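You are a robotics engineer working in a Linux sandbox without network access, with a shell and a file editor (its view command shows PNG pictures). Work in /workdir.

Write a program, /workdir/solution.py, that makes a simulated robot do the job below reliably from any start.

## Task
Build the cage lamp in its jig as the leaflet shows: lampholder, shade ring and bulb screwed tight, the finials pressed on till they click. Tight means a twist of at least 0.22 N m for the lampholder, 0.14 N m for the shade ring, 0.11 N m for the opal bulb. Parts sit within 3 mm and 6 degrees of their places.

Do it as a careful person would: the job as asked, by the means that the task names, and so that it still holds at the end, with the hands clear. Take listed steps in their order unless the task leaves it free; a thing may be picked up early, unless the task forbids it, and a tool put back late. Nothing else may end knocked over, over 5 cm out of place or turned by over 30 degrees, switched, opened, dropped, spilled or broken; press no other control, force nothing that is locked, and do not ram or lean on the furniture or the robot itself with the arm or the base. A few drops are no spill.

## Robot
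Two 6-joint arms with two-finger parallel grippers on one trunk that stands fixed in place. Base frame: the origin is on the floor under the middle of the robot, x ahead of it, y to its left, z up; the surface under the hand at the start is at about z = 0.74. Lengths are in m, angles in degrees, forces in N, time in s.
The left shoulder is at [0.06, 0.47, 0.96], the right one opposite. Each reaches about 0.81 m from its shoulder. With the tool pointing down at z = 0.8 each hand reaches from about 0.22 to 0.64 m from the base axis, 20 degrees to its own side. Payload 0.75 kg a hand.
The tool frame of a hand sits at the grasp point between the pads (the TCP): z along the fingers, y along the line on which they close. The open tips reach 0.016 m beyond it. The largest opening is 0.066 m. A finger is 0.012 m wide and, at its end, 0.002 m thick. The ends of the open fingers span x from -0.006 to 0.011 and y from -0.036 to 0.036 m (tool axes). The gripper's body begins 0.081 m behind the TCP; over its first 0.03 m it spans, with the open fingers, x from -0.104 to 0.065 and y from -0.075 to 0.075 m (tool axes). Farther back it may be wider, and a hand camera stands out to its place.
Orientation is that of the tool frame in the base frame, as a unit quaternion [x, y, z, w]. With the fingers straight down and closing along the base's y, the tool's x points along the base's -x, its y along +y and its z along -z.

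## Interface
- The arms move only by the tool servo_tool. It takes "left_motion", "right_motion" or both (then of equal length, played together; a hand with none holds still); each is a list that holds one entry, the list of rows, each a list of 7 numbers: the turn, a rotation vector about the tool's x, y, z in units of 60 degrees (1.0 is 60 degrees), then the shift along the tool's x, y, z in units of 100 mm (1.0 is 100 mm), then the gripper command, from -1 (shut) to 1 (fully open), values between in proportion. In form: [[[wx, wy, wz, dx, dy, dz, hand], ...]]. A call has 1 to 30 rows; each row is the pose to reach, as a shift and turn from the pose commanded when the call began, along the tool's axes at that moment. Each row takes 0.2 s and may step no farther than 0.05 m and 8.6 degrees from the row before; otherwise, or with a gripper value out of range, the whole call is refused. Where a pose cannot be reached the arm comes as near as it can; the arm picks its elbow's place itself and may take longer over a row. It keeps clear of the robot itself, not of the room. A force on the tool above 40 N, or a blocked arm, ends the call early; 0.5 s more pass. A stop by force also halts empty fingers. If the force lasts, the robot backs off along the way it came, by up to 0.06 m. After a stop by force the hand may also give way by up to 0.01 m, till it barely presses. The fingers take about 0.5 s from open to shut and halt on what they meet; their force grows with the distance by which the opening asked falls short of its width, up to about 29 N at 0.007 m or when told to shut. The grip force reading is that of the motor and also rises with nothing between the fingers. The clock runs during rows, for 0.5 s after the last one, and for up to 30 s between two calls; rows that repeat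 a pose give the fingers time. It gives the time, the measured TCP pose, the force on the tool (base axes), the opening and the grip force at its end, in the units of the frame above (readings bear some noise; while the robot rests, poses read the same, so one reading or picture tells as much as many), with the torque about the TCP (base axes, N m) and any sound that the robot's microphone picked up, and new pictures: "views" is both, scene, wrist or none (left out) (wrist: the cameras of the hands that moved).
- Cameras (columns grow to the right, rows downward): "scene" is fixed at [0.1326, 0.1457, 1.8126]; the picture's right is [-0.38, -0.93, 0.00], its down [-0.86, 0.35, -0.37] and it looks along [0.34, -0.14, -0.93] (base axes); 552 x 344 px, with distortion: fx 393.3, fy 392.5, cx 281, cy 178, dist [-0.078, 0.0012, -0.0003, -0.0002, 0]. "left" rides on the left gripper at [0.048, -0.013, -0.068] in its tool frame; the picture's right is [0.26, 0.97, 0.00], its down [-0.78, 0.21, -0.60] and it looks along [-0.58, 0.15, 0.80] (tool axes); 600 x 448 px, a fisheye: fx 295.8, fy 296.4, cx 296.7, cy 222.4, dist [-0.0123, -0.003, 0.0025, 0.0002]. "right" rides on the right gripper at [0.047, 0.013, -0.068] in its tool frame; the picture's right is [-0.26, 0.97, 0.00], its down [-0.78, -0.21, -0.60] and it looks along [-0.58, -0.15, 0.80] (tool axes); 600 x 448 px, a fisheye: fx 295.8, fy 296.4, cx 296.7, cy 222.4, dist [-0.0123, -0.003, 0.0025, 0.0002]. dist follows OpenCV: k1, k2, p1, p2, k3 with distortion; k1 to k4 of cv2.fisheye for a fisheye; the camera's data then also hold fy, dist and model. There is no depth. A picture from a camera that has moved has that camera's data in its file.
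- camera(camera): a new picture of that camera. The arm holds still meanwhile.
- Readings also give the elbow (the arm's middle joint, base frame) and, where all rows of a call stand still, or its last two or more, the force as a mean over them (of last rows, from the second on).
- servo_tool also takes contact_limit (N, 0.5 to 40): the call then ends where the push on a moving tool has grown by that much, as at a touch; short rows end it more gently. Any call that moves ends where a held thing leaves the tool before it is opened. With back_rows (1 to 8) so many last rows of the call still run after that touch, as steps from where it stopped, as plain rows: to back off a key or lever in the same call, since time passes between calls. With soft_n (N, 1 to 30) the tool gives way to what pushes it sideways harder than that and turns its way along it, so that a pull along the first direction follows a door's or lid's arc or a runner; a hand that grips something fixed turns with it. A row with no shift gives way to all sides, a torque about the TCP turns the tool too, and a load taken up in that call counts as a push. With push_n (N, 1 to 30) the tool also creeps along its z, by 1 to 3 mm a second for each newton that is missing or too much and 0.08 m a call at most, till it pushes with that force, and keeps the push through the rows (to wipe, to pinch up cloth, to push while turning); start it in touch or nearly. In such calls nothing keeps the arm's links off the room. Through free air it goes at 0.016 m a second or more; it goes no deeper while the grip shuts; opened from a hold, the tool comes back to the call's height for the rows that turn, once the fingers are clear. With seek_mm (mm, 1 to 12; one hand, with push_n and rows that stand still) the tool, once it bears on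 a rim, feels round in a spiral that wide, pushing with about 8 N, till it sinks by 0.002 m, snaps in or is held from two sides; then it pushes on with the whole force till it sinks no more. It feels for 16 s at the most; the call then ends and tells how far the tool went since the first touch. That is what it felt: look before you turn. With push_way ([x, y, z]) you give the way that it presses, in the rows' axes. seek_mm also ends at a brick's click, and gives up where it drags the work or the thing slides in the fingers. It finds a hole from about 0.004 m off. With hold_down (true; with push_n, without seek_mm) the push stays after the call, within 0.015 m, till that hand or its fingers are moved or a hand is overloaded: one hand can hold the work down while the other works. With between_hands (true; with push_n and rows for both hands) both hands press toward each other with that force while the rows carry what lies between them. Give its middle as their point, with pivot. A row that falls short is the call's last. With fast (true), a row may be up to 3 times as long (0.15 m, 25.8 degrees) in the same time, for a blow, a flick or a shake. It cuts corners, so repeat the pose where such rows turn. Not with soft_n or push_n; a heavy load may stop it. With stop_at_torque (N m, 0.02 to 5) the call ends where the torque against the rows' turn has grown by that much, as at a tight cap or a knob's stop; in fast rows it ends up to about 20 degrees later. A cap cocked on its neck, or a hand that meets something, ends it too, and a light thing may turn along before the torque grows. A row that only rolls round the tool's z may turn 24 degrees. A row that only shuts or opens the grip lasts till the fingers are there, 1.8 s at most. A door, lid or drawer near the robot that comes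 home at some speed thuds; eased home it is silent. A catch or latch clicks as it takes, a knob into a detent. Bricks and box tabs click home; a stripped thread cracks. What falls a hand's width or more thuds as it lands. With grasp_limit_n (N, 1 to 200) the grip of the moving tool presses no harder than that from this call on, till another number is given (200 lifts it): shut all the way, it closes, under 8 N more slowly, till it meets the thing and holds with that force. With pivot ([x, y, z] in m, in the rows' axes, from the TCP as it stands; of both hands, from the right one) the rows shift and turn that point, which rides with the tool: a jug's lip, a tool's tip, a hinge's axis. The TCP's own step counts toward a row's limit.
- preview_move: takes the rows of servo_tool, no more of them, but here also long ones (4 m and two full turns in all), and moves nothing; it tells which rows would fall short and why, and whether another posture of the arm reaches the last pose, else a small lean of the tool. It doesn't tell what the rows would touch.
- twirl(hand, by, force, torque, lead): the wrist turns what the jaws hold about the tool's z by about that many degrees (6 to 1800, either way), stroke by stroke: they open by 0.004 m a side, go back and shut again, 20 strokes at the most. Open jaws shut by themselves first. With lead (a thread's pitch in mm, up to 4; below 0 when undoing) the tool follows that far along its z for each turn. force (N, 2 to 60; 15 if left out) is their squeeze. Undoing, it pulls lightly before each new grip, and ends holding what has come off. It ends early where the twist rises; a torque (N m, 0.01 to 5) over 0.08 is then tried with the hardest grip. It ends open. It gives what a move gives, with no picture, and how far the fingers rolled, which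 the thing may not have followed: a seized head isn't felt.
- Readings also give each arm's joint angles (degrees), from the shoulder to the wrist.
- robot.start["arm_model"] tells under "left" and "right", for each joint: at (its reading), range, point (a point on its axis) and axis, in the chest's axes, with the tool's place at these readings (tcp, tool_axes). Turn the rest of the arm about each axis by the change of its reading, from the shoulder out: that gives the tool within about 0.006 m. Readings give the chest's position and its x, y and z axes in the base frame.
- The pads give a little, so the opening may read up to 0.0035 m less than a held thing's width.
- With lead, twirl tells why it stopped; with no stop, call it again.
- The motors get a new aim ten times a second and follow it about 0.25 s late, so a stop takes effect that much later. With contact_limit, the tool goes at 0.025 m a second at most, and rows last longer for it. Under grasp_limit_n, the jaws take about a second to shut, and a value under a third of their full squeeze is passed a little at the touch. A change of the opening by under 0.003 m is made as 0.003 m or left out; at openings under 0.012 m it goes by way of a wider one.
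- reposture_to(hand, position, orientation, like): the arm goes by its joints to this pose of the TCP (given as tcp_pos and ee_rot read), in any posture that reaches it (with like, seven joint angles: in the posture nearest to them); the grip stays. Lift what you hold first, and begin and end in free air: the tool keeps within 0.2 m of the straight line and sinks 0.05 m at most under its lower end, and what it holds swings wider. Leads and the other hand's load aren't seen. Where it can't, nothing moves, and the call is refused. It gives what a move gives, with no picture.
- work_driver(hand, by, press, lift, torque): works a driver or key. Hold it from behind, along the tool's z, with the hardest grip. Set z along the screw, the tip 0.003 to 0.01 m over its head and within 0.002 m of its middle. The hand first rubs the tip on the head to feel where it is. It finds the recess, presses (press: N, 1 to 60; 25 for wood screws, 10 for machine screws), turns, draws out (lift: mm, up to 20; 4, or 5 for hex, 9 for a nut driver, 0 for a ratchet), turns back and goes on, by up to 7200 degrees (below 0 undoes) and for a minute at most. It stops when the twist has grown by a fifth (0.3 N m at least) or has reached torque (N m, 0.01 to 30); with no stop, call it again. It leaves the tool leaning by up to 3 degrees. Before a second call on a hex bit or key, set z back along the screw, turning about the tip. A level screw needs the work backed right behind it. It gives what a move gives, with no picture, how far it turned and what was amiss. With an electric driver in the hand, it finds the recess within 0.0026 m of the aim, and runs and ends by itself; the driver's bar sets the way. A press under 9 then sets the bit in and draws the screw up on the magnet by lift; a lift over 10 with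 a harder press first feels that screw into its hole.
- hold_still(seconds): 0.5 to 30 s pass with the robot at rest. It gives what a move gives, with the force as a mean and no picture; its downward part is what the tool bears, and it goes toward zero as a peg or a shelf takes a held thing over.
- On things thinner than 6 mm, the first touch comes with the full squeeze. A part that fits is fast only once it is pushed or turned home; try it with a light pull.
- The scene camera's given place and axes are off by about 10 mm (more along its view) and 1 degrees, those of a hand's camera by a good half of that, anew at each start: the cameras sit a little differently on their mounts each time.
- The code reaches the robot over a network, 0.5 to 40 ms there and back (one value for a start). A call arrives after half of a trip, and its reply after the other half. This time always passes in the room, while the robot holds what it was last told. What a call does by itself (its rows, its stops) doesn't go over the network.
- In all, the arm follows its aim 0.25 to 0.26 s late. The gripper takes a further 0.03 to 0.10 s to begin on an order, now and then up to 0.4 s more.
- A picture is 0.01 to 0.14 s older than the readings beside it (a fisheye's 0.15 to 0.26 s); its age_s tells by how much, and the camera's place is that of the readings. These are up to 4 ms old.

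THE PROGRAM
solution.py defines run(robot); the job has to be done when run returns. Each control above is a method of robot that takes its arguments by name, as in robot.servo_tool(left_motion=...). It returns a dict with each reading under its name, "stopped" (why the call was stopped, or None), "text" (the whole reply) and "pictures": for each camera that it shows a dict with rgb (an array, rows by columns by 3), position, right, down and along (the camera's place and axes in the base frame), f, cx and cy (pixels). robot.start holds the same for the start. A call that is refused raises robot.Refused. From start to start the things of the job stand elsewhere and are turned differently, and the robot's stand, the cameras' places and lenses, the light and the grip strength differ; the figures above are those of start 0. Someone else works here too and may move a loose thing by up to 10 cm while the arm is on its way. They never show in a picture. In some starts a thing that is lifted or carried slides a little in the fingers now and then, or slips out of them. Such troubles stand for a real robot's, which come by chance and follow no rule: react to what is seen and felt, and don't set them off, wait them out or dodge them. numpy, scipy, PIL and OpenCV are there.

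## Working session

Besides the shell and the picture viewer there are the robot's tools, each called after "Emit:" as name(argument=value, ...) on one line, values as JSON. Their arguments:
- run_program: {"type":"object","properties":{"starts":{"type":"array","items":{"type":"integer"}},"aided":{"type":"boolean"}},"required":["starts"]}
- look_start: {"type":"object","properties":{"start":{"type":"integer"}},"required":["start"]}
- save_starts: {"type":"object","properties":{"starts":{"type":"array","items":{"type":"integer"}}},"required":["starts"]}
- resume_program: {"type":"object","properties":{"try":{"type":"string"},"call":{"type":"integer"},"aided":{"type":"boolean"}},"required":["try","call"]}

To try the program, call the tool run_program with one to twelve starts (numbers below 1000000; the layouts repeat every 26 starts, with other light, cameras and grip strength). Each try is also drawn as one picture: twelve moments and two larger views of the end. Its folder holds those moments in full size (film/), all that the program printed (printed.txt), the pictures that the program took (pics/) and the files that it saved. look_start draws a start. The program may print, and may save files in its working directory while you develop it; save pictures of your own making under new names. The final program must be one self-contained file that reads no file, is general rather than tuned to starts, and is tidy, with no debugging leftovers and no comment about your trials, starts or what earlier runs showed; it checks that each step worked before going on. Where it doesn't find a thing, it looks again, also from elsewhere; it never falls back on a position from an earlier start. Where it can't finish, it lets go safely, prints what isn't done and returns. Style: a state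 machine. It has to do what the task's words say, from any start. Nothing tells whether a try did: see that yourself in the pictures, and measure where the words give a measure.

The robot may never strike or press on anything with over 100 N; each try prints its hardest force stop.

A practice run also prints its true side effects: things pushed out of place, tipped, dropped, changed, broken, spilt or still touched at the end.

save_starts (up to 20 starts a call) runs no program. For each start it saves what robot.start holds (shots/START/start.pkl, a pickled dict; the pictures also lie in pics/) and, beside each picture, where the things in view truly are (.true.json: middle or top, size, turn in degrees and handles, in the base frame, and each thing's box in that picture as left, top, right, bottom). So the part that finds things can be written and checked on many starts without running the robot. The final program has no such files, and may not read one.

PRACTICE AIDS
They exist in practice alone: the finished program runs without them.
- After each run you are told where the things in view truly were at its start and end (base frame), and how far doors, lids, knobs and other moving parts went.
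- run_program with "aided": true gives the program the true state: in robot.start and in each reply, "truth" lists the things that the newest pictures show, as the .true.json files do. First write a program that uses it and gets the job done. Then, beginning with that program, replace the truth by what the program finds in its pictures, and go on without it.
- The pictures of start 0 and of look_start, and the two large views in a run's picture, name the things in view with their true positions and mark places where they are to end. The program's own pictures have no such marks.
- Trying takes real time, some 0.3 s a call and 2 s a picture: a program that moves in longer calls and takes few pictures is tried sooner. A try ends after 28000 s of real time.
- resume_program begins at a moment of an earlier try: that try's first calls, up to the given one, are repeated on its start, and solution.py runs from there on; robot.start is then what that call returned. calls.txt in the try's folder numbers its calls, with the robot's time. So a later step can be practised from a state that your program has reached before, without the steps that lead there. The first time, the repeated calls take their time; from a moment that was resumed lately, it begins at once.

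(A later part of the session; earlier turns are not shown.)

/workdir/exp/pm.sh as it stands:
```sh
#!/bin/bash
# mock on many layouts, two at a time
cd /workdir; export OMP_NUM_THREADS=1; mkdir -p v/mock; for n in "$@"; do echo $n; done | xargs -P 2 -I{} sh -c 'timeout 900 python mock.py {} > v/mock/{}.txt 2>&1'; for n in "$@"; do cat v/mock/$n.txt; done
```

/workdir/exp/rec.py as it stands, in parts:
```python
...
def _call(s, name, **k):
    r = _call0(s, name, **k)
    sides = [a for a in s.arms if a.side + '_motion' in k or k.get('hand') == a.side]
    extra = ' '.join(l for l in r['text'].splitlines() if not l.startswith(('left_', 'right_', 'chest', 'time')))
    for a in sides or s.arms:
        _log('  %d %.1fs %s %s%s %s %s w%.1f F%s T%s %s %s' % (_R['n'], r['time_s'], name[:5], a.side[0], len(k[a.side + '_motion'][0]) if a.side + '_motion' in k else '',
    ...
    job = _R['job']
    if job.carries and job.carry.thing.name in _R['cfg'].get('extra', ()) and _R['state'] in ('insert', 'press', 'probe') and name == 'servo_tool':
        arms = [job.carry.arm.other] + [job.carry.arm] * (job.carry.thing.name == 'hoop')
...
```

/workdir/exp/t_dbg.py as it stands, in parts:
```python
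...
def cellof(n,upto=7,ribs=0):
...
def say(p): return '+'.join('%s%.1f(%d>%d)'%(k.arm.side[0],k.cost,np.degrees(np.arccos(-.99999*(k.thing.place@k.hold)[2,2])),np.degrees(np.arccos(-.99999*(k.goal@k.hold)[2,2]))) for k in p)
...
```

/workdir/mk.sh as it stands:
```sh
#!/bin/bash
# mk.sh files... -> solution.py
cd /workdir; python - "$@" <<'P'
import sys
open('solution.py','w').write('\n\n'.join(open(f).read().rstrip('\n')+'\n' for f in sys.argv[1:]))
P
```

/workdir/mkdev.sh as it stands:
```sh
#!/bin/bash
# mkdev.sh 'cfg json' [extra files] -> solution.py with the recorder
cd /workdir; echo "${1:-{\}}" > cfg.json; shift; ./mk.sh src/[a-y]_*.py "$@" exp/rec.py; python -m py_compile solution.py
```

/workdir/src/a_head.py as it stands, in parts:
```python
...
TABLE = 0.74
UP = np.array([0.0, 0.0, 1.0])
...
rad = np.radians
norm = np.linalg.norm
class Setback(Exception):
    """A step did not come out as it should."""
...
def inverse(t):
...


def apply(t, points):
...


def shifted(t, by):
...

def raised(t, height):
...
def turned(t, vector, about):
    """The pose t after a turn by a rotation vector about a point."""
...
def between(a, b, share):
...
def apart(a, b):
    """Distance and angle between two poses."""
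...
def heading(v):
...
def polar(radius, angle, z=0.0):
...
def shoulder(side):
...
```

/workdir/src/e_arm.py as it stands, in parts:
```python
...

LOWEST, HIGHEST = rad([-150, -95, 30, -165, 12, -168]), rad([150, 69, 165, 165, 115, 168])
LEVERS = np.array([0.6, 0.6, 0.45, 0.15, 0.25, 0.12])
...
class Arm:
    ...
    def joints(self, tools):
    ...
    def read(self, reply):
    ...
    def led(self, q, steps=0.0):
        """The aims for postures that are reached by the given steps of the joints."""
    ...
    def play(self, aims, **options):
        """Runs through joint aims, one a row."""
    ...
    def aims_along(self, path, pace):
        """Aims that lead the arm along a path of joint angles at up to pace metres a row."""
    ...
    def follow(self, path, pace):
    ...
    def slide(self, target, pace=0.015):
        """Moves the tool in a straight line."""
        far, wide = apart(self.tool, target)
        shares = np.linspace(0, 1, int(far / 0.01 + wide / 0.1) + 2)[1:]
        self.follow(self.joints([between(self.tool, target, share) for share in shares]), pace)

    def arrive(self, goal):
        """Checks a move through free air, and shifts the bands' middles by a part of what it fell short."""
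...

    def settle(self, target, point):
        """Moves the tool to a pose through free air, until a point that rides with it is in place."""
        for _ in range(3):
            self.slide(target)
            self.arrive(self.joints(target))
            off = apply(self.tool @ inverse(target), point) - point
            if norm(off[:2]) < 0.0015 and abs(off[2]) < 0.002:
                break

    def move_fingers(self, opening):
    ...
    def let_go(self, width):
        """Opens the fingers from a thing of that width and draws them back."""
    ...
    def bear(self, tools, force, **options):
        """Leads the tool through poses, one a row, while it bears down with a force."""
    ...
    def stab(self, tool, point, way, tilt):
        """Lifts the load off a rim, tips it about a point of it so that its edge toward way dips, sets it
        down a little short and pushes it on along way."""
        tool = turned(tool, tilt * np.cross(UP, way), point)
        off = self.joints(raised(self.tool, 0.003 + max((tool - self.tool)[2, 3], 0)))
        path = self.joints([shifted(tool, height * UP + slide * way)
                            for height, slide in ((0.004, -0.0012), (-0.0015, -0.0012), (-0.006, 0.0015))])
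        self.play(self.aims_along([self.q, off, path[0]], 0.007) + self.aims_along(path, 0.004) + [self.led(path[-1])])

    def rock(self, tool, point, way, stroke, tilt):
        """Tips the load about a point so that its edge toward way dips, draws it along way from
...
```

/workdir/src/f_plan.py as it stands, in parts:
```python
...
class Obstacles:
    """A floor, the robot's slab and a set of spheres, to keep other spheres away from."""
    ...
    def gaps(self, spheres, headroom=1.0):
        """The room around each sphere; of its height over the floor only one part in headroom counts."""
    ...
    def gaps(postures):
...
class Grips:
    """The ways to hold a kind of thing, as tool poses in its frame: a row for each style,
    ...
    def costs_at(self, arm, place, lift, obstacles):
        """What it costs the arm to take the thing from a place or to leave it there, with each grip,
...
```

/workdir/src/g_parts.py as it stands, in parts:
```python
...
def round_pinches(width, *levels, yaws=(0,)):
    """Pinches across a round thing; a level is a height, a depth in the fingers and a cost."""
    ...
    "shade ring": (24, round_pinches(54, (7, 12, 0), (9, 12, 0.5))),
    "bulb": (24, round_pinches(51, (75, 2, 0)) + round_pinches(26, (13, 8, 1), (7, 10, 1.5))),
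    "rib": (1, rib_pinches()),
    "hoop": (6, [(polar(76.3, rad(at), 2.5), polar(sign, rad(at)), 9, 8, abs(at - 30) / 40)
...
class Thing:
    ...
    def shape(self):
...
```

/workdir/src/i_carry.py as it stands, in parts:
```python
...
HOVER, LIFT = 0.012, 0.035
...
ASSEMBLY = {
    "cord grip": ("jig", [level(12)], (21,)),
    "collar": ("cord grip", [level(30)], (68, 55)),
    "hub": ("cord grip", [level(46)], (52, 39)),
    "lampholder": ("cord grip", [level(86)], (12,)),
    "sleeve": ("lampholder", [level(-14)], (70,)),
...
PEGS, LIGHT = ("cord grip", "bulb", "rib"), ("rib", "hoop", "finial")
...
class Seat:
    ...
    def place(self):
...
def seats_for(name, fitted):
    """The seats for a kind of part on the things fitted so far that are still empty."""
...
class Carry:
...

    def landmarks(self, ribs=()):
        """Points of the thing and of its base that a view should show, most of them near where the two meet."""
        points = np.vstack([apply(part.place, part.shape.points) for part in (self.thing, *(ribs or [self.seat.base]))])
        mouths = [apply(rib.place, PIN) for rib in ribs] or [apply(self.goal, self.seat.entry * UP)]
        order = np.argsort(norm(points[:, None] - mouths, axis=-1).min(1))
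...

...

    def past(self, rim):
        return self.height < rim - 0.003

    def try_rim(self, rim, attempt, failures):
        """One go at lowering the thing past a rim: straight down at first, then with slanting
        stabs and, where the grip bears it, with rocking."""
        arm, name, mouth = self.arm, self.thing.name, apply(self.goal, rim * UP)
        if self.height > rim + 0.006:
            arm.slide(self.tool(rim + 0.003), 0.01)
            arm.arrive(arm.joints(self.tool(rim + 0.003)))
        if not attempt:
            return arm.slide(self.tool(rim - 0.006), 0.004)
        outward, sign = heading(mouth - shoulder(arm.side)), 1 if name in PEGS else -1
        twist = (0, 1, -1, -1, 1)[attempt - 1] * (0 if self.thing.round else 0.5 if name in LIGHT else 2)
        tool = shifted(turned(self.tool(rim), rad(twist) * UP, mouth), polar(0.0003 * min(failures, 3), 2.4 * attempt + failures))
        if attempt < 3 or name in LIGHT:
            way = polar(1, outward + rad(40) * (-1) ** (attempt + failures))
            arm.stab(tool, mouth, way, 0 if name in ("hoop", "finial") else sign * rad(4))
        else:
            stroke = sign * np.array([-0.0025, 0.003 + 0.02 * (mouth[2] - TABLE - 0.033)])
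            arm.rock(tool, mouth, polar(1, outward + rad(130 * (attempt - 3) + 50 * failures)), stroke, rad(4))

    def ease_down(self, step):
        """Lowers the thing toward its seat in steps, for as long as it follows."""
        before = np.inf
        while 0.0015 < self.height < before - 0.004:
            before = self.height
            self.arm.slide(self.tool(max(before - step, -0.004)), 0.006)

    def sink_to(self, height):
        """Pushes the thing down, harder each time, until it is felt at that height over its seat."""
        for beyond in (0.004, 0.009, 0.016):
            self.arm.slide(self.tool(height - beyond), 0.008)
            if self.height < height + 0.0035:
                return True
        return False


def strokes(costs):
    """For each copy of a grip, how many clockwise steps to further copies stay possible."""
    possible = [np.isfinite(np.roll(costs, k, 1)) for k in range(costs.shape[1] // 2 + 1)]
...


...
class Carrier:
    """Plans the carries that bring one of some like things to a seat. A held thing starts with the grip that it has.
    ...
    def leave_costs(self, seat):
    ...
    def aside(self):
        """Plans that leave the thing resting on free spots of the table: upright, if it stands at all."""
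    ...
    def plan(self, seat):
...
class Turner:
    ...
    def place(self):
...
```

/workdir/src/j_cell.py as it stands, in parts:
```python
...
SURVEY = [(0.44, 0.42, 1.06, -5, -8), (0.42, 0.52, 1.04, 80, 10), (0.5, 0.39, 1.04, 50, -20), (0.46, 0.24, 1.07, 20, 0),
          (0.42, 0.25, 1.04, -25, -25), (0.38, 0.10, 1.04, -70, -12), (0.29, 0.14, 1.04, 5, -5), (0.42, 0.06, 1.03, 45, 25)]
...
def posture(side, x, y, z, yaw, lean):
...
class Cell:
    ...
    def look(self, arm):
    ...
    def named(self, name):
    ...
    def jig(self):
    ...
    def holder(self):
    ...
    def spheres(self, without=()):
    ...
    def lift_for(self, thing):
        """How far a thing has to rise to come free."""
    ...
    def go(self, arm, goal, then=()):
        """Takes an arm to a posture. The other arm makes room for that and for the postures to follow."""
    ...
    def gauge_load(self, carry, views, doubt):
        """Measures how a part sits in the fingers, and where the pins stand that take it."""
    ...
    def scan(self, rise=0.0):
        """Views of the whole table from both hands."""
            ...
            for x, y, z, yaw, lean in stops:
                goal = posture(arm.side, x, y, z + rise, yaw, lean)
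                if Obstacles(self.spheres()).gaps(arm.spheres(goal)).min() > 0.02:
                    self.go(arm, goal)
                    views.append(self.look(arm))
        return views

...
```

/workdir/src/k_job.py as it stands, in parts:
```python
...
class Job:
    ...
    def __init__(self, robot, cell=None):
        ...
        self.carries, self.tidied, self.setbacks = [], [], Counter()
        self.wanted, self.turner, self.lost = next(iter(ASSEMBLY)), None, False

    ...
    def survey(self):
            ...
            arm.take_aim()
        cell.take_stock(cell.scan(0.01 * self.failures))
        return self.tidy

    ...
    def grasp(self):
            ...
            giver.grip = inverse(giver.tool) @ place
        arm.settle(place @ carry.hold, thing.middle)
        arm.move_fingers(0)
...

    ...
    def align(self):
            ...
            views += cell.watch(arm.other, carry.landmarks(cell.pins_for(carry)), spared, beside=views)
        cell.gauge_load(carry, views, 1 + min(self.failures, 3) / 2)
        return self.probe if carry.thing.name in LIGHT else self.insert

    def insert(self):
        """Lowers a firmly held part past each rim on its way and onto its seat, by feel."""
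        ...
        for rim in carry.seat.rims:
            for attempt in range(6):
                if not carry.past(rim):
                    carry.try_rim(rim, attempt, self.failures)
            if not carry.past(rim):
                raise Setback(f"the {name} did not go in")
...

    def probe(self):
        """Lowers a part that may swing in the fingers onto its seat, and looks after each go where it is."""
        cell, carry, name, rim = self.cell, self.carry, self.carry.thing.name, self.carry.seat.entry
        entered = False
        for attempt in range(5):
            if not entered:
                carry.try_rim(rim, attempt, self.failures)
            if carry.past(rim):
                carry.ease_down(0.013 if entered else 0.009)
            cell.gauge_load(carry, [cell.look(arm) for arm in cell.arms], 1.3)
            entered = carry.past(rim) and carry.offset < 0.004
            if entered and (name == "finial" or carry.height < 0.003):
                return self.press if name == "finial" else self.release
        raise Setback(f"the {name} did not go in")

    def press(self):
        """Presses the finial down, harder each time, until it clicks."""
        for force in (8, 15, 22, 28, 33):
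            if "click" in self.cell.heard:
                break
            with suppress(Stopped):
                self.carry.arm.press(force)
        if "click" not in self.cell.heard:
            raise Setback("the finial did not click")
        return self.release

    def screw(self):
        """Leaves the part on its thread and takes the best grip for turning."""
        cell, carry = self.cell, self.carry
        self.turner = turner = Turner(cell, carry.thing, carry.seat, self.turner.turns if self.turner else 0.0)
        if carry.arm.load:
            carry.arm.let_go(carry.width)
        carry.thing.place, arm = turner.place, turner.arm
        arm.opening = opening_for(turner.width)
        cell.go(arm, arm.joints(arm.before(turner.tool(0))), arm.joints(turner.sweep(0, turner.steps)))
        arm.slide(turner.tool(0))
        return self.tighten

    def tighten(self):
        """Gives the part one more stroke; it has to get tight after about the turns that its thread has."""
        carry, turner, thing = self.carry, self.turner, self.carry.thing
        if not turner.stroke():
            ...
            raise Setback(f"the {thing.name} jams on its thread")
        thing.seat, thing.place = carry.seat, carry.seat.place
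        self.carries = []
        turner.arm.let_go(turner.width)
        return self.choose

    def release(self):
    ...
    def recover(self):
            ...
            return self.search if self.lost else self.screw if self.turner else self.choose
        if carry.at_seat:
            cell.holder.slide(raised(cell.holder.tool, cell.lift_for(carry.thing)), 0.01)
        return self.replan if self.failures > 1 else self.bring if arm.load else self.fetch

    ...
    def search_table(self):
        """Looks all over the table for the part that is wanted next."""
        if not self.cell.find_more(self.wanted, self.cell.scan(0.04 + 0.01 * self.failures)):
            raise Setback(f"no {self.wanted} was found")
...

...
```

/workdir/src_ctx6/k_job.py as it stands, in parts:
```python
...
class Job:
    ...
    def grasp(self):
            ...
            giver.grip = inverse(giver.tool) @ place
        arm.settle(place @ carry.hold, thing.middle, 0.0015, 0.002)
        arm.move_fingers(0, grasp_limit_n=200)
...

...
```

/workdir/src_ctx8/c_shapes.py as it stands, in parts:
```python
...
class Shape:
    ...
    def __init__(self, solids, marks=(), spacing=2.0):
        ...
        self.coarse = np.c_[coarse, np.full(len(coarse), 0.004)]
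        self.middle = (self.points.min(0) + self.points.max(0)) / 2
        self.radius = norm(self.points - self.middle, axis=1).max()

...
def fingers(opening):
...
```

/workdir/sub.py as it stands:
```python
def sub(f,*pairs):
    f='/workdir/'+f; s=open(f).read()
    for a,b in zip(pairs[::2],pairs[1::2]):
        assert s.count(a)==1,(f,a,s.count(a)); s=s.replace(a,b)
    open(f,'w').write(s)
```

```bash
cd /workdir
python - <<'E'
from sub import sub
sub('src/e_arm.py','''        """Moves the tool in a straight line."""
        far, wide = apart(self.tool, target)
        shares = np.linspace(0, 1, int(far / 0.01 + wide / 0.1) + 2)[1:]
        self.follow(self.joints([between(self.tool, target, share) for share in shares]), pace)
''','''        """Moves the tool in a straight line. Joints that are nearly right already are left at rest."""
        far, wide = apart(self.tool, target)
        shares = np.linspace(0, 1, int(far / 0.01 + wide / 0.1) + 2)[1:]
        path = self.joints([between(self.tool, target, share) for share in shares])
        self.follow(np.where(np.abs(path - self.q).max(0) * LEVERS < 0.0008, self.q, path), pace)
''','''    def settle(self, target, point):
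        """Moves the tool to a pose through free air, until a point that rides with it is in place."""
        for _ in range(3):
            self.slide(target)
            self.arrive(self.joints(target))
            off = apply(self.tool @ inverse(target), point) - point
            if norm(off[:2]) < 0.0015 and abs(off[2]) < 0.002:
                break
''','''    def settle(self, target, point, beside, above):
        """Moves the tool to a pose through free air, until a point that rides with it is that near to its place."""
        for _ in range(4):
            off = apply(self.tool @ inverse(target), point) - point
            if norm(off[:2]) < beside and abs(off[2]) < above and apart(self.tool, target)[1] < rad(1):
                break
            self.slide(target)
            self.arrive(self.joints(target))
''','''        """Lifts the load off a rim, tips it about a point of it so that its edge toward way dips, sets it
        down a little short and pushes it on along way."""
        tool = turned(tool, tilt * np.cross(UP, way), point)
        off = self.joints(raised(self.tool, 0.003 + max((tool - self.tool)[2, 3], 0)))
        path = self.joints([shifted(tool, height * UP + slide * way)
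                            for height, slide in ((0.004, -0.0012), (-0.0015, -0.0012), (-0.006, 0.0015))])
        self.play(self.aims_along([self.q, off, path[0]], 0.007) + self.aims_along(path, 0.004) + [self.led(path[-1])])
''','''        """Lifts the load off a rim, tips it about a point of it so that its edge toward way dips, sets it
        down a little short, pushes it on along way and rights it."""
        tipped = turned(tool, tilt * np.cross(UP, way), point)
        off = self.joints(raised(self.tool, 0.003 + max((tipped - self.tool)[2, 3], 0)))
        path = self.joints([shifted(t, height * UP + slide * way) for t, height, slide in (
            (tipped, 0.004, -0.0015), (tipped, -0.0015, -0.0015), (tipped, -0.005, 0.001), (tool, -0.006, 0))])
        self.play(self.aims_along([self.q, off, path[0]], 0.007) + self.aims_along(path, 0.004) + [self.led(path[-1])])
''')
sub('src/c_shapes.py','''        self.middle = (self.points.min(0) + self.points.max(0)) / 2
''','''        self.middle, self.bottom = (self.points.min(0) + self.points.max(0)) / 2, self.points[:, 2].min()
''')
s=open('src/i_carry.py').read()
a=s.index('    def past(self, rim):'); b=s.index('def strokes(costs)')
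s=s[:a]+'''    def past(self, rim):
        return self.height < rim - 0.003

    def try_rim(self, rim, go, failures):
        """One go at lowering the thing past a rim: straight down at first, then with slanting
        stabs and, where the grip bears it, with rocking."""
        arm, name, mouth = self.arm, self.thing.name, self.mouth(rim)
        if go == 0 or go == 2 and name in LIGHT:
            if rim == self.seat.entry:
                arm.settle(self.tool(rim + 0.007), mouth, 0.0011, 0.004)
            return arm.slide(self.tool(rim - 0.006), 0.005)
        outward, sign = heading(mouth - shoulder(arm.side)), 1 if name in PEGS else -1
        twist = 0 if self.thing.round or name in LIGHT else rad((0, 2, -2, -2, 2)[go - 1])
        tool = shifted(turned(self.tool(rim), twist * UP, mouth), polar(0.0003 * min(failures, 3), 2.4 * go + failures))
        if go < 3 or name in LIGHT:
            way = polar(1, outward + rad(40) * (-1) ** (go // 2 + failures))
            arm.stab(tool, mouth, way, 0 if name in ("hoop", "finial") else sign * rad(4))
        else:
            stroke = sign * np.array([-0.0025, 0.003 + 0.02 * (mouth[2] - TABLE - 0.033)])
            arm.rock(tool, mouth, polar(1, outward + rad(130 * (go - 3) + 50 * failures)), stroke, rad(4))

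    def ease_down(self, step):
        """Lowers the thing toward its seat in steps, for as long as it follows."""
        before = np.inf
        while 0.0015 < self.height < before - 0.004:
            before = self.height
            self.arm.slide(self.tool(max(before - step, -0.0025)), 0.006)

    def sink_to(self, height):
        """Pushes the thing down, and stirs it where it wedges, until it is felt at that height over its seat."""
        for force in (0, 5, 8, 12):
            if force:
                self.arm.bear(shifted(self.tool(self.height - 0.002), polar(0.003, rad(np.arange(0, 720, 40)))), force)
            self.arm.slide(self.tool(height - 0.004), 0.008)
            if self.height < height + 0.0035:
                return True
        return False

    def withdraw(self):
        """Draws the thing up until it is clear of its seat."""
        for beyond in (0.008, 0.016, 0.028):
            if self.height < self.seat.entry + 0.003:
                self.arm.slide(self.tool(self.seat.entry + beyond), 0.008)


'''+s[b:]
open('src/i_carry.py','w').write(s)
sub('src/i_carry.py','''    def landmarks(self, ribs=()):''','''    def mouth(self, rim):
        """Where the thing's lower end meets a rim."""
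        return apply(self.goal, (rim + self.thing.shape.bottom) * UP)

    def landmarks(self, ribs=()):''','[apply(self.goal, self.seat.entry * UP)]','[self.mouth(self.seat.entry)]')
s=open('src/k_job.py').read()
a=s.index('    def probe(self):'); b=s.index('    def screw(self):')
s=s[:a]+'''    def probe(self):
        """Has one go at the seat with a part that may swing in the fingers."""
        carry = self.carry
        carry.try_rim(carry.seat.entry, self.goes, self.failures)
        self.goes += 1
        if not carry.past(carry.seat.entry):
            return self.back_off
        return self.press if carry.thing.name == "finial" else self.lower

    def lower(self):
        """Lowers that part all the way, and looks whether it has gone in or has only swung aside."""
        cell, carry = self.cell, self.carry
        for step in (0.009, 0.013):
            carry.ease_down(step)
            cell.gauge_load(carry, [cell.look(arm) for arm in cell.arms], 1.3)
            if carry.offset > 0.004 or not carry.past(carry.seat.entry):
                break
            if carry.height < 0.003:
                return self.release
        return self.back_off

    def back_off(self):
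        """Lifts the part after a miss, so that it springs back in the pads, and measures it anew."""
        cell, carry = self.cell, self.carry
        carry.withdraw()
        if self.goes > 3:
            raise Setback(f"the {carry.thing.name} did not go in")
        cell.gauge_load(carry, [cell.look(arm) for arm in cell.arms], 1.3)
        return self.probe

    def press(self):
        """Presses the finial down, harder each time, until it is heard to click."""
        carry = self.carry
        for force in (12, 20, 27, 33):
            with suppress(Stopped):
                carry.arm.press(force)
            if "snap" in self.cell.heard or "click" in self.cell.heard:
                return self.leave
        raise Setback("the finial did not click")

'''+s[b:]
open('src/k_job.py','w').write(s)
sub('src/k_job.py','''        thing.seat, thing.place = carry.seat, carry.seat.place
        self.carries = []
        turner.arm.let_go(turner.width)
        return self.choose
''','''        return self.leave

    def leave(self):
        """Lets go of a part that is fast."""
        carry, hand = self.carries.pop(), self.turner or self.carry
        carry.thing.seat = carry.seat
        hand.arm.load, carry.thing.place = None, carry.seat.place
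        hand.arm.let_go(hand.width)
        return self.choose
'''.replace("carry, hand = self.carries.pop(), self.turner or self.carry","hand, carry = self.turner or self.carry, self.carries.pop()"),
'carry, turner, thing = self.carry, self.turner, self.carry.thing','turner, thing = self.turner, self.carry.thing',
'''        cell.gauge_load(carry, views, 1 + min(self.failures, 3) / 2)
''','''        cell.gauge_load(carry, views, 1 + min(self.failures, 3) / 2)
        self.goes = 0
''','self.wanted, self.turner, self.lost = next(iter(ASSEMBLY)), None, False','self.wanted, self.turner, self.lost, self.goes = next(iter(ASSEMBLY)), None, False, 0',
'arm.settle(place @ carry.hold, thing.middle)','arm.settle(place @ carry.hold, thing.middle, 0.0015, 0.002)',
'''            for attempt in range(6):
                if not carry.past(rim):
                    carry.try_rim(rim, attempt, self.failures)
''','''            for go in range(6):
                if not carry.past(rim):
                    carry.try_rim(rim, go, self.failures)
''','''        if carry.at_seat:
            cell.holder.slide(raised(cell.holder.tool, cell.lift_for(carry.thing)), 0.01)
''','''        if carry.at_seat and arm.load:
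            carry.withdraw()
''')
sub('src/j_cell.py','''                goal = posture(arm.side, x, y, z + rise, yaw, lean)
                if Obstacles(self.spheres()).gaps(arm.spheres(goal)).min() > 0.02:
                    self.go(arm, goal)
                    views.append(self.look(arm))
''','''                goal = posture(arm.side, x, y, z + rise, yaw, lean + 200 * rise)
                if Obstacles(self.spheres()).gaps(arm.spheres(goal)).min() > 0.02:
                    with suppress(Setback):
                        self.go(arm, goal)
                        views.append(self.look(arm))
''')
E
sed -i "s/_R\['state'\] in ('insert', 'press', 'probe')/_R['state'] in ('insert', 'press', 'probe', 'lower')/" exp/rec.py
cat > /tmp/a.py <<'E'
import sys; sys.path.insert(0,'/workdir')
from dev import *
for rise in (0,.04,.08,.12):
    print(rise,[np.round(np.degrees(posture('right',x,y,z+rise,yaw,lean+200*rise)[[1,2,4]])).astype(int).tolist() for x,y,z,yaw,lean in SURVEY])
E
python /tmp/a.py; grep -n "range" -A0 start0/*.json | head -3; python - <<'E'
import pickle
s=pickle.load(open('/workdir/shots/0/start.pkl','rb'))
print([j['range'] for j in s['arm_model']['right']['joints']] if 'joints' in s['arm_model']['right'] else s['arm_model']['right'])
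E
```

```text
0 [[10, 78, 100], [1, 93, 86], [31, 52, 114], [22, 58, 100], [23, 65, 108], [23, 63, 89], [11, 80, 92], [21, 71, 63]]
0.04 [[5, 76, 99], [1, 86, 94], [27, 48, 114], [17, 58, 97], [21, 60, 110], [28, 46, 104], [7, 77, 94], [15, 74, 58]]
0.08 [[1, 73, 98], [3, 79, 102], [25, 43, 115], [13, 57, 94], [19, 53, 113], [-9223372036854775808, -9223372036854775808, -9223372036854775808], [5, 73, 96], [11, 76, 53]]
0.12 [[-2, 70, 96], [5, 71, 110], [24, 36, 117], [10, 55, 92], [20, 43, 118], [-9223372036854775808, -9223372036854775808, -9223372036854775808], [4, 68, 98], [7, 77, 47]]
{'at': [53.2, 22.28, 0.0, 71.83, -0.01, 86.94, 52.95], 'range': [[-175.0, 175.0], [-104.0, 70.0], [0.0, 0.0], [2.0, 178.0], [-175.0, 175.0], [-105.0, 126.0], [-175.0, 175.0]], 'point': [[0.06, -0.47, -0.0481], [0.06, -0.47, 0.0], [0.06, -0.47, 0.0], [0.1611, -0.3348, 0.255], [0.2806, -0.175, 0.2406], [0.3404, -0.0952, 0.2335], [0.3392, -0.0967, 0.1287]], 'axis': [[0.0, 0.0, 1.0], [-0.8008, 0.599, 0.0], [0.0, 0.0, 0.0], [-0.8008, 0.599, 0.0], [0.5974, 0.7987, -0.0718], [-0.8008, 0.599, -0.0002], [-0.0109, -0.0148, -0.9998]], 'slides': [False, False, False, False, False, False, False], 'tcp': [0.3383, -0.0981, 0.0338], 'tool_axes': [[-0.9999, -0.0036, 0.0102], [-0.0038, 0.9999, -0.0148], [-0.0101, -0.0148, -0.9998]]}/tmp/a.py:4: RuntimeWarning: invalid value encountered in cast
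  print(rise,[np.round(np.degrees(posture('right',x,y,z+rise,yaw,lean+200*rise)[[1,2,4]])).astype(int).tolist() for x,y,z,yaw,lean in SURVEY])
grep: start0/*.json: No such file or directory
```

```bash
cd /workdir; export OMP_NUM_THREADS=1; python - <<'E'
from sub import sub
sub('src/k_job.py','''        carry.thing.seat = carry.seat
        hand.arm.load, carry.thing.place = None, carry.seat.place
''','''        carry.thing.seat, carry.thing.place = carry.seat, carry.seat.place
''','cell.scan(0.01 * self.failures)','cell.scan(0.004 * self.failures)','self.cell.scan(0.04 + 0.01 * self.failures)','self.cell.scan(0.04 + 0.004 * self.failures)')
sub('src/e_arm.py','rad([-150, -95, 30, -165, 12, -168]), rad([150, 69, 165, 165, 115, 168])','rad([-150, -95, 30, -165, 9, -168]), rad([150, 69.6, 165, 165, 117, 168])')
E
cat > /tmp/a.py <<'E'
import sys; sys.path.insert(0,'/workdir'); sys.path.insert(0,'/workdir/exp')
from t_dbg import *
for n,name,upto in ((6,'hub',2),(21,'hub',2),(21,'bulb',6),(3,'bulb',6),(8,'bulb',6),(16,'bulb',6),(18,'bulb',6)):
    c=cellof(n,upto); C=Carrier(c,c.named(name)); seat=seats_for(name,c.fitted)[0]; L=C.leave_costs(seat); t0=time.time()
    print(n,name,np.round(c.named(name)[0].middle,3),'leave',{a.side:round(v.min(),1) for a,v in L.items()},'take',[round(v.min(),1) for v in C.takes.values()],say(C.plan(seat)),'%.0fs'%(time.time()-t0))
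c=cellof(21,6); b=c.named('bulb')[0]; print(inverse(c.jig.place)@b.place)
for t in c.things: print(t.name,np.round(apply(inverse(c.jig.place),t.middle)*1e3))
E
python /tmp/a.py
```

```text
6 hub [ 0.67 -0.04  0.76] leave {'left': np.float64(1.5), 'right': np.float64(0.0)} take [np.float64(inf), np.float64(3.3)] r4.7(56>56) 1s
21 hub [ 0.65 -0.04  0.76] leave {'left': np.float64(0.4), 'right': np.float64(0.4)} take [np.float64(inf), np.float64(1.8)] r2.8(52>52) 1s
21 bulb [ 0.63 -0.44  0.76] leave {'left': np.float64(1.2), 'right': np.float64(1.2)} take [np.float64(inf), np.float64(inf)]  7s
3 bulb [ 0.62 -0.41  0.76] leave {'left': np.float64(1.4), 'right': np.float64(0.0)} take [np.float64(inf), np.float64(0.3)] r2.1(31>48) 0s
8 bulb [ 0.59 -0.02  0.76] leave {'left': np.float64(0.1), 'right': np.float64(0.8)} take [np.float64(inf), np.float64(0.5)] r1.5(34>48) 0s
16 bulb [ 0.59 -0.3   0.76] leave {'left': np.float64(0.9), 'right': np.float64(0.1)} take [np.float64(inf), np.float64(0.3)] r3.5(16>72) 2s
18 bulb [ 0.59 -0.39  0.76] leave {'left': np.float64(0.0), 'right': np.float64(0.8)} take [np.float64(inf), np.float64(0.1)] r1.6(16>72) 0s
[[ 0.14 -0.2   0.97  0.06]
 [ 0.99  0.05 -0.13 -0.43]
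 [-0.02  0.98  0.2   0.01]
 [ 0.    0.    0.    1.  ]]
jig [ 0.  0. 16.]
racks [-12.  12.  12.]
leaflet [ 279. -376.  133.]
rib [ 53. 165. 106.]
rib [ 53. 215. 106.]
rib [ 53. 265. 106.]
rib [ 52. 316. 106.]
rib [ 53. 366. 106.]
rib [ 53. 416. 106.]
cord grip [ 0.  0. 61.]
hub [ 0.  0. 78.]
hoop [ -40. -355.   15.]
collar [ 0.  0. 50.]
shade ring [  0.   0. 140.]
sleeve [  0.   0. 109.]
bulb [ 109. -438.   22.]
lampholder [  0.   0. 126.]
finial [-61. 124.   8.]
finial [-69. 359.   8.]
finial [-82. 318.   8.]
finial [-123.   51.    8.]
finial [-103.  231.    8.]
finial [-149.  -75.    8.]
```

```bash
cd /workdir; export OMP_NUM_THREADS=1; grep -h -A4 "^GRASP bulb" runs/01*/log.txt | grep grasp_limit | cut -c1-120; cat > /tmp/a.py <<'E'
import sys; sys.path.insert(0,'/workdir'); sys.path.insert(0,'/workdir/exp')
from t_dbg import *
c=cellof(21,6); b=c.named('bulb')[0]; ob=Obstacles(c.spheres([b])); arm=c.arms[1]
for tilt in (18,25,30):
  for depth in (2,7,11):
    g=Grips(b.shape,24,[((0,0,76),(np.cos(rad(tilt)),0,s*np.sin(rad(tilt))),51,depth,0) for s in (1,-1)])
    k=g.costs_at(arm,b.place,LIFT,ob); print(tilt,depth,len(g.costs),np.round(np.sort(k.ravel())[:4],1),np.isfinite(k).sum())
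E
python /tmp/a.py
```

```text
  313 637.5s servo r1 grasp_limit_n=200  hold[1.3 2.0 -0.1][-0.3 -0.0 -0.2] w49.0 F[1 -1 0] T[-0.02 -0.01 0.08]  
  230 584.1s servo r1 grasp_limit_n=200  hold[-0.1 1.0 -0.6][-0.1 0.0 -0.1] w49.4 F[1 0 -0] T[-0.05 0.02 -0.07]  
18 2 8 [1.7 2.2 inf inf] 2
18 7 4 [0.3 0.4 0.7 3.4] 4
18 11 12 [0.3 0.4 0.5 0.5] 7Traceback (most recent call last):
  File "/tmp/a.py", line 6, in <module>
    g=Grips(b.shape,24,[((0,0,76),(np.cos(rad(tilt)),0,s*np.sin(rad(tilt))),51,depth,0) for s in (1,-1)])
  File "/workdir/src/f_plan.py", line 147, in __init__
    poses, self.widths, self.costs = (np.array(column) for column in zip(*styles))
    ^^^^^^^^^^^^^^^^^^^^^^^^^^^^^^
ValueError: not enough values to unpack (expected 3, got 0)
```

```bash
cd /workdir; export OMP_NUM_THREADS=1; python - <<'E'
from sub import sub
sub('src/g_parts.py','''    "bulb": (24, round_pinches(51, (75, 2, 0)) + round_pinches(26, (13, 8, 1), (7, 10, 1.5))),
''','''    "bulb": (24, round_pinches(51, (75, 2, 0)) + round_pinches(26, (13, 8, 1.5))
             + [((0, 0, 76), (0.95, 0, slant), 51, 7, 1) for slant in (0.31, -0.31)]),
''')
E
time exp/pm.sh 21 9
```

```text
The lamp is built.
21 [0.53 0.  ] cpu 69 sim 867 calls 326 pics 105  cord:r2.3(35>36) coll:r0.7(30>30) hub:r2.8(52>52) lamp:r1.3(36>36) slee:l0.9(40>40) shad:r2.2(36>36) bulb:r4.5(16>84) rib:l2.8(52>53) rib:l3.2(37>48)+r0.0(55>54) rib:l2.3(58>59) [bring 5s] rib:l3.1(41>52)+r0.0(38>36) rib:l3.0(57>54)+r0.0(42>41) rib:l2.9(41>35)+r0.0(38>36) hoop:r2.5(35>36) fini:l0.9(36>36) fini:r1.2(40>40) fini:l1.6(40>40) fini:l5.7(0>0)* fini:r3.7(44>44) fini:l1.3(30>30) fini:l3.9(44>44)
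   routes 91, 19s, slow: 5s/0.022/3/1.3 3s/0.022/-1/0.0
The lamp is built.
9 [ 0.52 -0.15] cpu 66 sim 913 calls 346 pics 109  coll:r3.1(40>40)* cord:r0.5(12>12) coll:r0.3(12>12) hub:r0.0(12>12) lamp:r1.4(33>60) slee:r0.8(12>12) shad:r0.5(12>12) bulb:r4.8(22>95) rib:l3.2(62>42)+r0.0(37>40) rib:l2.8(57>33)+r0.0(42>41) rib:l2.2(62>62) rib:l2.5(45>36)+r0.0(26>24) rib:l2.6(45>39)+r0.0(26>24) rib:l2.4(41>32)+r0.0(26>24) hoop:r0.1(12>12) fini:r0.9(30>30) fini:r0.7(30>30) fini:r1.5(40>40) fini:r1.5(40>40) fini:l3.1(12>12)* fini:r1.0(30>30) fini:l3.4(0>0)* fini:r1.4(40>40)
   routes 93, 23s, slow: 2s/0.022/3/1.3 2s/0.022/3/1.4 2s/0.022/3/1.8 3s/0.022/-1/0.0 3s/0.022/-1/0.0 2s/0.022/3/2.5
real	1m9.994s
user	2m12.606s
sys	0m0.555s
```

```bash
cd /workdir; ./mkdev.sh '{"extra":["finial"]}'; export OMP_NUM_THREADS=1; mkdir -p v/mock; rm -f v/mock/*; cp -r src /tmp/src_run18; (for n in 1 2 3 4 5 6 7 8 10 11 12 13 16 19 20 22 23; do nice -n 19 timeout 1500 python mock.py $n > v/mock/$n.txt 2>&1; done) > /dev/null 2>&1 &
```

```text
(no output)
```

Emit:
run_program(starts=[35,47,46,40])

```text
start 35: the program ran to its end; ended at 1833 s after 821 calls; force stops 0; side effects: none; picture: runs/018_start35/film.png
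truly, at the start (base frame, m): cord grip middle [0.625, -0.345, 0.793], turned -90.0 degrees; lamp collar middle [0.63, -0.052, 0.748], turned -101.0 degrees; slotted hub middle [0.513, -0.263, 0.76], turned -101.0 degrees; brass sleeve middle [0.339, -0.335, 0.765], turned 107.0 degrees; cage rib middle [0.573, 0.265, 0.847], turned 0.0 degrees; cage rib middle [0.573, 0.215, 0.847], turned 0.0 degrees; cage rib middle [0.573, 0.165, 0.847], turned 0.0 degrees; cage rib middle [0.573, 0.115, 0.847], turned 0.0 degrees; cage rib middle [0.573, 0.065, 0.847], turned 0.0 degrees; cage rib middle [0.573, 0.015, 0.847], turned 0.0 degrees; cage hoop middle [0.465, -0.495, 0.754], turned -87.0 degrees; lampholder middle [0.614, -0.392, 0.783], turned -129.0 degrees; shade ring middle [0.625, -0.475, 0.77], turned -90.0 degrees; opal bulb middle [0.642, -0.592, 0.762], turned -176.0 degrees; brass finial middle [0.449, 0.209, 0.748], turned 152.0 degrees; brass finial middle [0.443, -0.014, 0.748], turned 129.0 degrees
truly, at the end (base frame, m): slotted hub middle [0.52, -0.15, 0.818], turned -91.0 degrees; brass sleeve middle [0.52, -0.151, 0.849], turned 44.0 degrees; cage rib middle [0.58, -0.116, 0.906], turned 30.0 degrees; cage rib middle [0.521, -0.08, 0.905], turned 89.0 degrees; cage rib middle [0.459, -0.115, 0.905], turned 150.0 degrees; cage rib middle [0.519, -0.221, 0.905], turned -91.0 degrees; cage rib middle [0.581, -0.186, 0.905], turned -31.0 degrees; cage rib middle [0.459, -0.185, 0.905], turned -151.0 degrees; cage hoop middle [0.519, -0.15, 0.996], turned 30.0 degrees; lampholder middle [0.52, -0.15, 0.866], turned -127.0 degrees; shade ring middle [0.52, -0.15, 0.88], turned -62.0 degrees; opal bulb middle [0.52, -0.151, 0.92], turned -90.0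 degrees; brass finial middle [0.52, -0.071, 1.007], turned 123.0 degrees; brass finial middle [0.587, -0.112, 1.007], turned 86.0 degrees; brass finial middle [0.519, -0.23, 1.007], turned -73.0 degrees; brass finial middle [0.451, -0.111, 1.007], turned 33.0 degrees
fetch: the collar is not where it was
back_off: the rib did not go in
back_off: the rib did not go in
press: the finial did not click
press: the finial did not click
The lamp is built.
ended at call 821 time 1833 fitted 20

start 47: the program ran to its end; ended at 2118 s after 1160 calls; force stops 1, the hardest at 40 N; side effects: none; picture: runs/018_start47/film.png
truly, at the start (base frame, m): cord grip middle [0.625, -0.195, 0.793], turned -90.0 degrees; lamp collar middle [0.497, -0.109, 0.748], turned 131.0 degrees; slotted hub middle [0.649, -0.04, 0.76], turned 105.0 degrees; brass sleeve middle [0.376, -0.143, 0.765], turned 140.0 degrees; cage rib middle [0.573, 0.415, 0.847], turned 0.0 degrees; cage rib middle [0.573, 0.365, 0.847], turned 0.0 degrees; cage rib middle [0.573, 0.315, 0.847], turned 0.0 degrees; cage rib middle [0.573, 0.265, 0.847], turned 0.0 degrees; cage rib middle [0.573, 0.215, 0.847], turned 0.0 degrees; cage rib middle [0.573, 0.165, 0.847], turned 0.0 degrees; cage hoop middle [0.48, -0.354, 0.754], turned -89.0 degrees; lampholder middle [0.626, -0.245, 0.792], turned -95.0 degrees; shade ring middle [0.623, -0.337, 0.77], turned -89.0 degrees; opal bulb middle [0.627, -0.437, 0.762], turned 172.0 degrees; brass finial middle [0.417, 0.231, 0.748], turned -35.0 degrees; brass finial middle [0.451, 0.358, 0.748], turned -44.0 degrees
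truly, at the end (base frame, m): slotted hub middle [0.52, 0.0, 0.818], turned 147.0 degrees; brass sleeve middle [0.52, 0.0, 0.849], turned -170.0 degrees; cage rib middle [0.582, 0.031, 0.906], turned 27.0 degrees; cage rib middle [0.523, 0.07, 0.905], turned 87.0 degrees; cage rib middle [0.579, -0.038, 0.905], turned -33.0 degrees; cage rib middle [0.457, -0.032, 0.905], turned -153.0 degrees; cage rib middle [0.516, -0.07, 0.905], turned -93.0 degrees; cage rib middle [0.461, 0.038, 0.905], turned 147.0 degrees; cage hoop middle [0.519, 0.0, 0.996], turned -153.0 degrees; lampholder middle [0.52, 0.0, 0.866], turned -135.0 degrees; shade ring middle [0.52, 0.0, 0.88], turned -72.0 degrees; opal bulb middle [0.52, -0.001, 0.92], turned -102.0 degrees; brass finial middle [0.453, 0.043, 1.007], turned -83.0 degrees; brass finial middle [0.448, -0.036, 1.007], turned -140.0 degrees; brass finial middle [0.516, -0.079, 1.007], turned -76.0 degrees
bring: the right arm stopped in row 6 (right hand): the force on the tool passed its limit at 40 N (the readings are from after the stop); the commanded pose is now the measured one
tighten: the right arm cannot reach a pose
back_off: the rib did not go in
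back_off: the rib did not go in
back_off: the rib did not go in
back_off: the rib did not go in
back_off: the rib did not go in
back_off: the rib did not go in
back_off: the hoop did not go in
choose: no way was found to carry the finial
choose: no way was found to carry the finial
choose: no way was found to carry the finial
choose: no way was found to carry the finial
choose: no way was found to carry the finial
choose: no way was found to carry the finial
choose: no way was found to carry the finial
choose: no way was found to carry the finial
Not fitted: 3 x finial
ended at call 1160 time 2118 fitted 17

start 46: the program ran to its end; ended at 1750 s after 757 calls; force stops 0; side effects: none; picture: runs/018_start46/film.png
truly, at the start (base frame, m): cord grip middle [0.525, -0.245, 0.793], turned -90.0 degrees; lamp collar middle [0.526, -0.029, 0.748], turned 88.0 degrees; slotted hub middle [0.288, 0.023, 0.76], turned 173.0 degrees; brass sleeve middle [0.219, -0.198, 0.765], turned 9.0 degrees; cage rib middle [0.473, 0.365, 0.847], turned 0.0 degrees; cage rib middle [0.473, 0.315, 0.847], turned 0.0 degrees; cage rib middle [0.473, 0.265, 0.847], turned 0.0 degrees; cage rib middle [0.473, 0.215, 0.847], turned 0.0 degrees; cage rib middle [0.473, 0.165, 0.847], turned 0.0 degrees; cage rib middle [0.473, 0.115, 0.847], turned 0.0 degrees; cage hoop middle [0.316, -0.367, 0.751], turned -90.0 degrees; lampholder middle [0.525, -0.31, 0.792], turned -90.0 degrees; shade ring middle [0.525, -0.375, 0.77], turned -90.0 degrees; opal bulb middle [0.488, -0.508, 0.762], turned 117.0 degrees; brass finial middle [0.313, 0.126, 0.748], turned 137.0 degrees; brass finial middle [0.414, 0.019, 0.748], turned -59.0 degrees
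truly, at the end (base frame, m): slotted hub middle [0.42, -0.05, 0.818], turned 149.0 degrees; brass sleeve middle [0.42, -0.05, 0.849], turned 151.0 degrees; cage rib middle [0.48, -0.017, 0.906], turned 29.0 degrees; cage rib middle [0.421, 0.02, 0.905], turned 89.0 degrees; cage rib middle [0.36, -0.014, 0.905], turned 149.0 degrees; cage rib middle [0.359, -0.084, 0.905], turned -151.0 degrees; cage rib middle [0.419, -0.12, 0.905], turned -91.0 degrees; cage rib middle [0.48, -0.086, 0.905], turned -31.0 degrees; cage hoop middle [0.419, -0.05, 0.996], turned -151.0 degrees; lampholder middle [0.42, -0.05, 0.866], turned -54.0 degrees; shade ring middle [0.42, -0.05, 0.88], turned 152.0 degrees; opal bulb middle [0.42, -0.051, 0.92], turned -94.0 degrees; brass finial middle [0.488, -0.091, 1.007], turned 136.0 degrees; brass finial middle [0.487, -0.013, 1.007], turned -44.0 degrees; brass finial middle [0.351, -0.089, 1.007], turned 63.0 degrees; brass finial middle [0.419, -0.13, 1.007], turned -154.0 degrees
bring: the right arm lost the hub
back_off: the hoop did not go in
The lamp is built.
ended at call 757 time 1750 fitted 20

start 40: the program ran to its end; ended at 1783 s after 807 calls; force stops 3, the hardest at 51 N; side effects: none; picture: runs/018_start40/film.png
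truly, at the start (base frame, m): cord grip middle [0.575, -0.195, 0.793], turned -90.0 degrees; lamp collar middle [0.301, -0.078, 0.748], turned -172.0 degrees; slotted hub middle [0.419, -0.158, 0.76], turned 145.0 degrees; brass sleeve middle [0.288, -0.159, 0.765], turned -65.0 degrees; cage rib middle [0.523, 0.415, 0.847], turned 0.0 degrees; cage rib middle [0.523, 0.365, 0.847], turned 0.0 degrees; cage rib middle [0.523, 0.315, 0.847], turned 0.0 degrees; cage rib middle [0.523, 0.265, 0.847], turned 0.0 degrees; cage rib middle [0.523, 0.215, 0.847], turned 0.0 degrees; cage rib middle [0.523, 0.165, 0.847], turned 0.0 degrees; cage hoop middle [0.394, -0.35, 0.754], turned -91.0 degrees; lampholder middle [0.586, -0.251, 0.792], turned -89.0 degrees; shade ring middle [0.575, -0.325, 0.77], turned -90.0 degrees; opal bulb middle [0.574, -0.473, 0.762], turned -22.0 degrees; brass finial middle [0.399, 0.238, 0.748], turned -12.0 degrees; brass finial middle [0.369, 0.326, 0.748], turned 150.0 degrees
truly, at the end (base frame, m): slotted hub middle [0.47, 0.0, 0.818], turned -151.0 degrees; brass sleeve middle [0.47, 0.0, 0.849], turned -14.0 degrees; cage rib middle [0.531, 0.034, 0.905], turned 29.0 degrees; cage rib middle [0.471, 0.07, 0.905], turned 89.0 degrees; cage rib middle [0.409, 0.035, 0.905], turned 149.0 degrees; cage rib middle [0.409, -0.035, 0.905], turned -150.0 degrees; cage rib middle [0.47, -0.07, 0.905], turned -91.0 degrees; cage rib middle [0.53, -0.035, 0.906], turned -30.0 degrees; cage hoop middle [0.471, -0.001, 0.996], turned 29.0 degrees; lampholder middle [0.47, 0.0, 0.866], turned -12.0 degrees; shade ring middle [0.47, 0.0, 0.88], turned 179.0 degrees; opal bulb middle [0.47, -0.001, 0.92], turned -65.0 degrees; brass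 finial middle [0.47, -0.079, 1.007], turned -105.0 degrees; brass finial middle [0.401, 0.04, 1.007], turned -108.0 degrees; brass finial middle [0.539, 0.039, 1.007], turned 19.0 degrees; brass finial middle [0.537, -0.039, 1.007], turned 119.0 degrees
fetch: the hub is not where it was
tighten: the right arm fell short of a pose
press: the finial did not click
probe: the left arm cannot reach a pose
The lamp is built.
ended at call 807 time 1783 fitted 20
```

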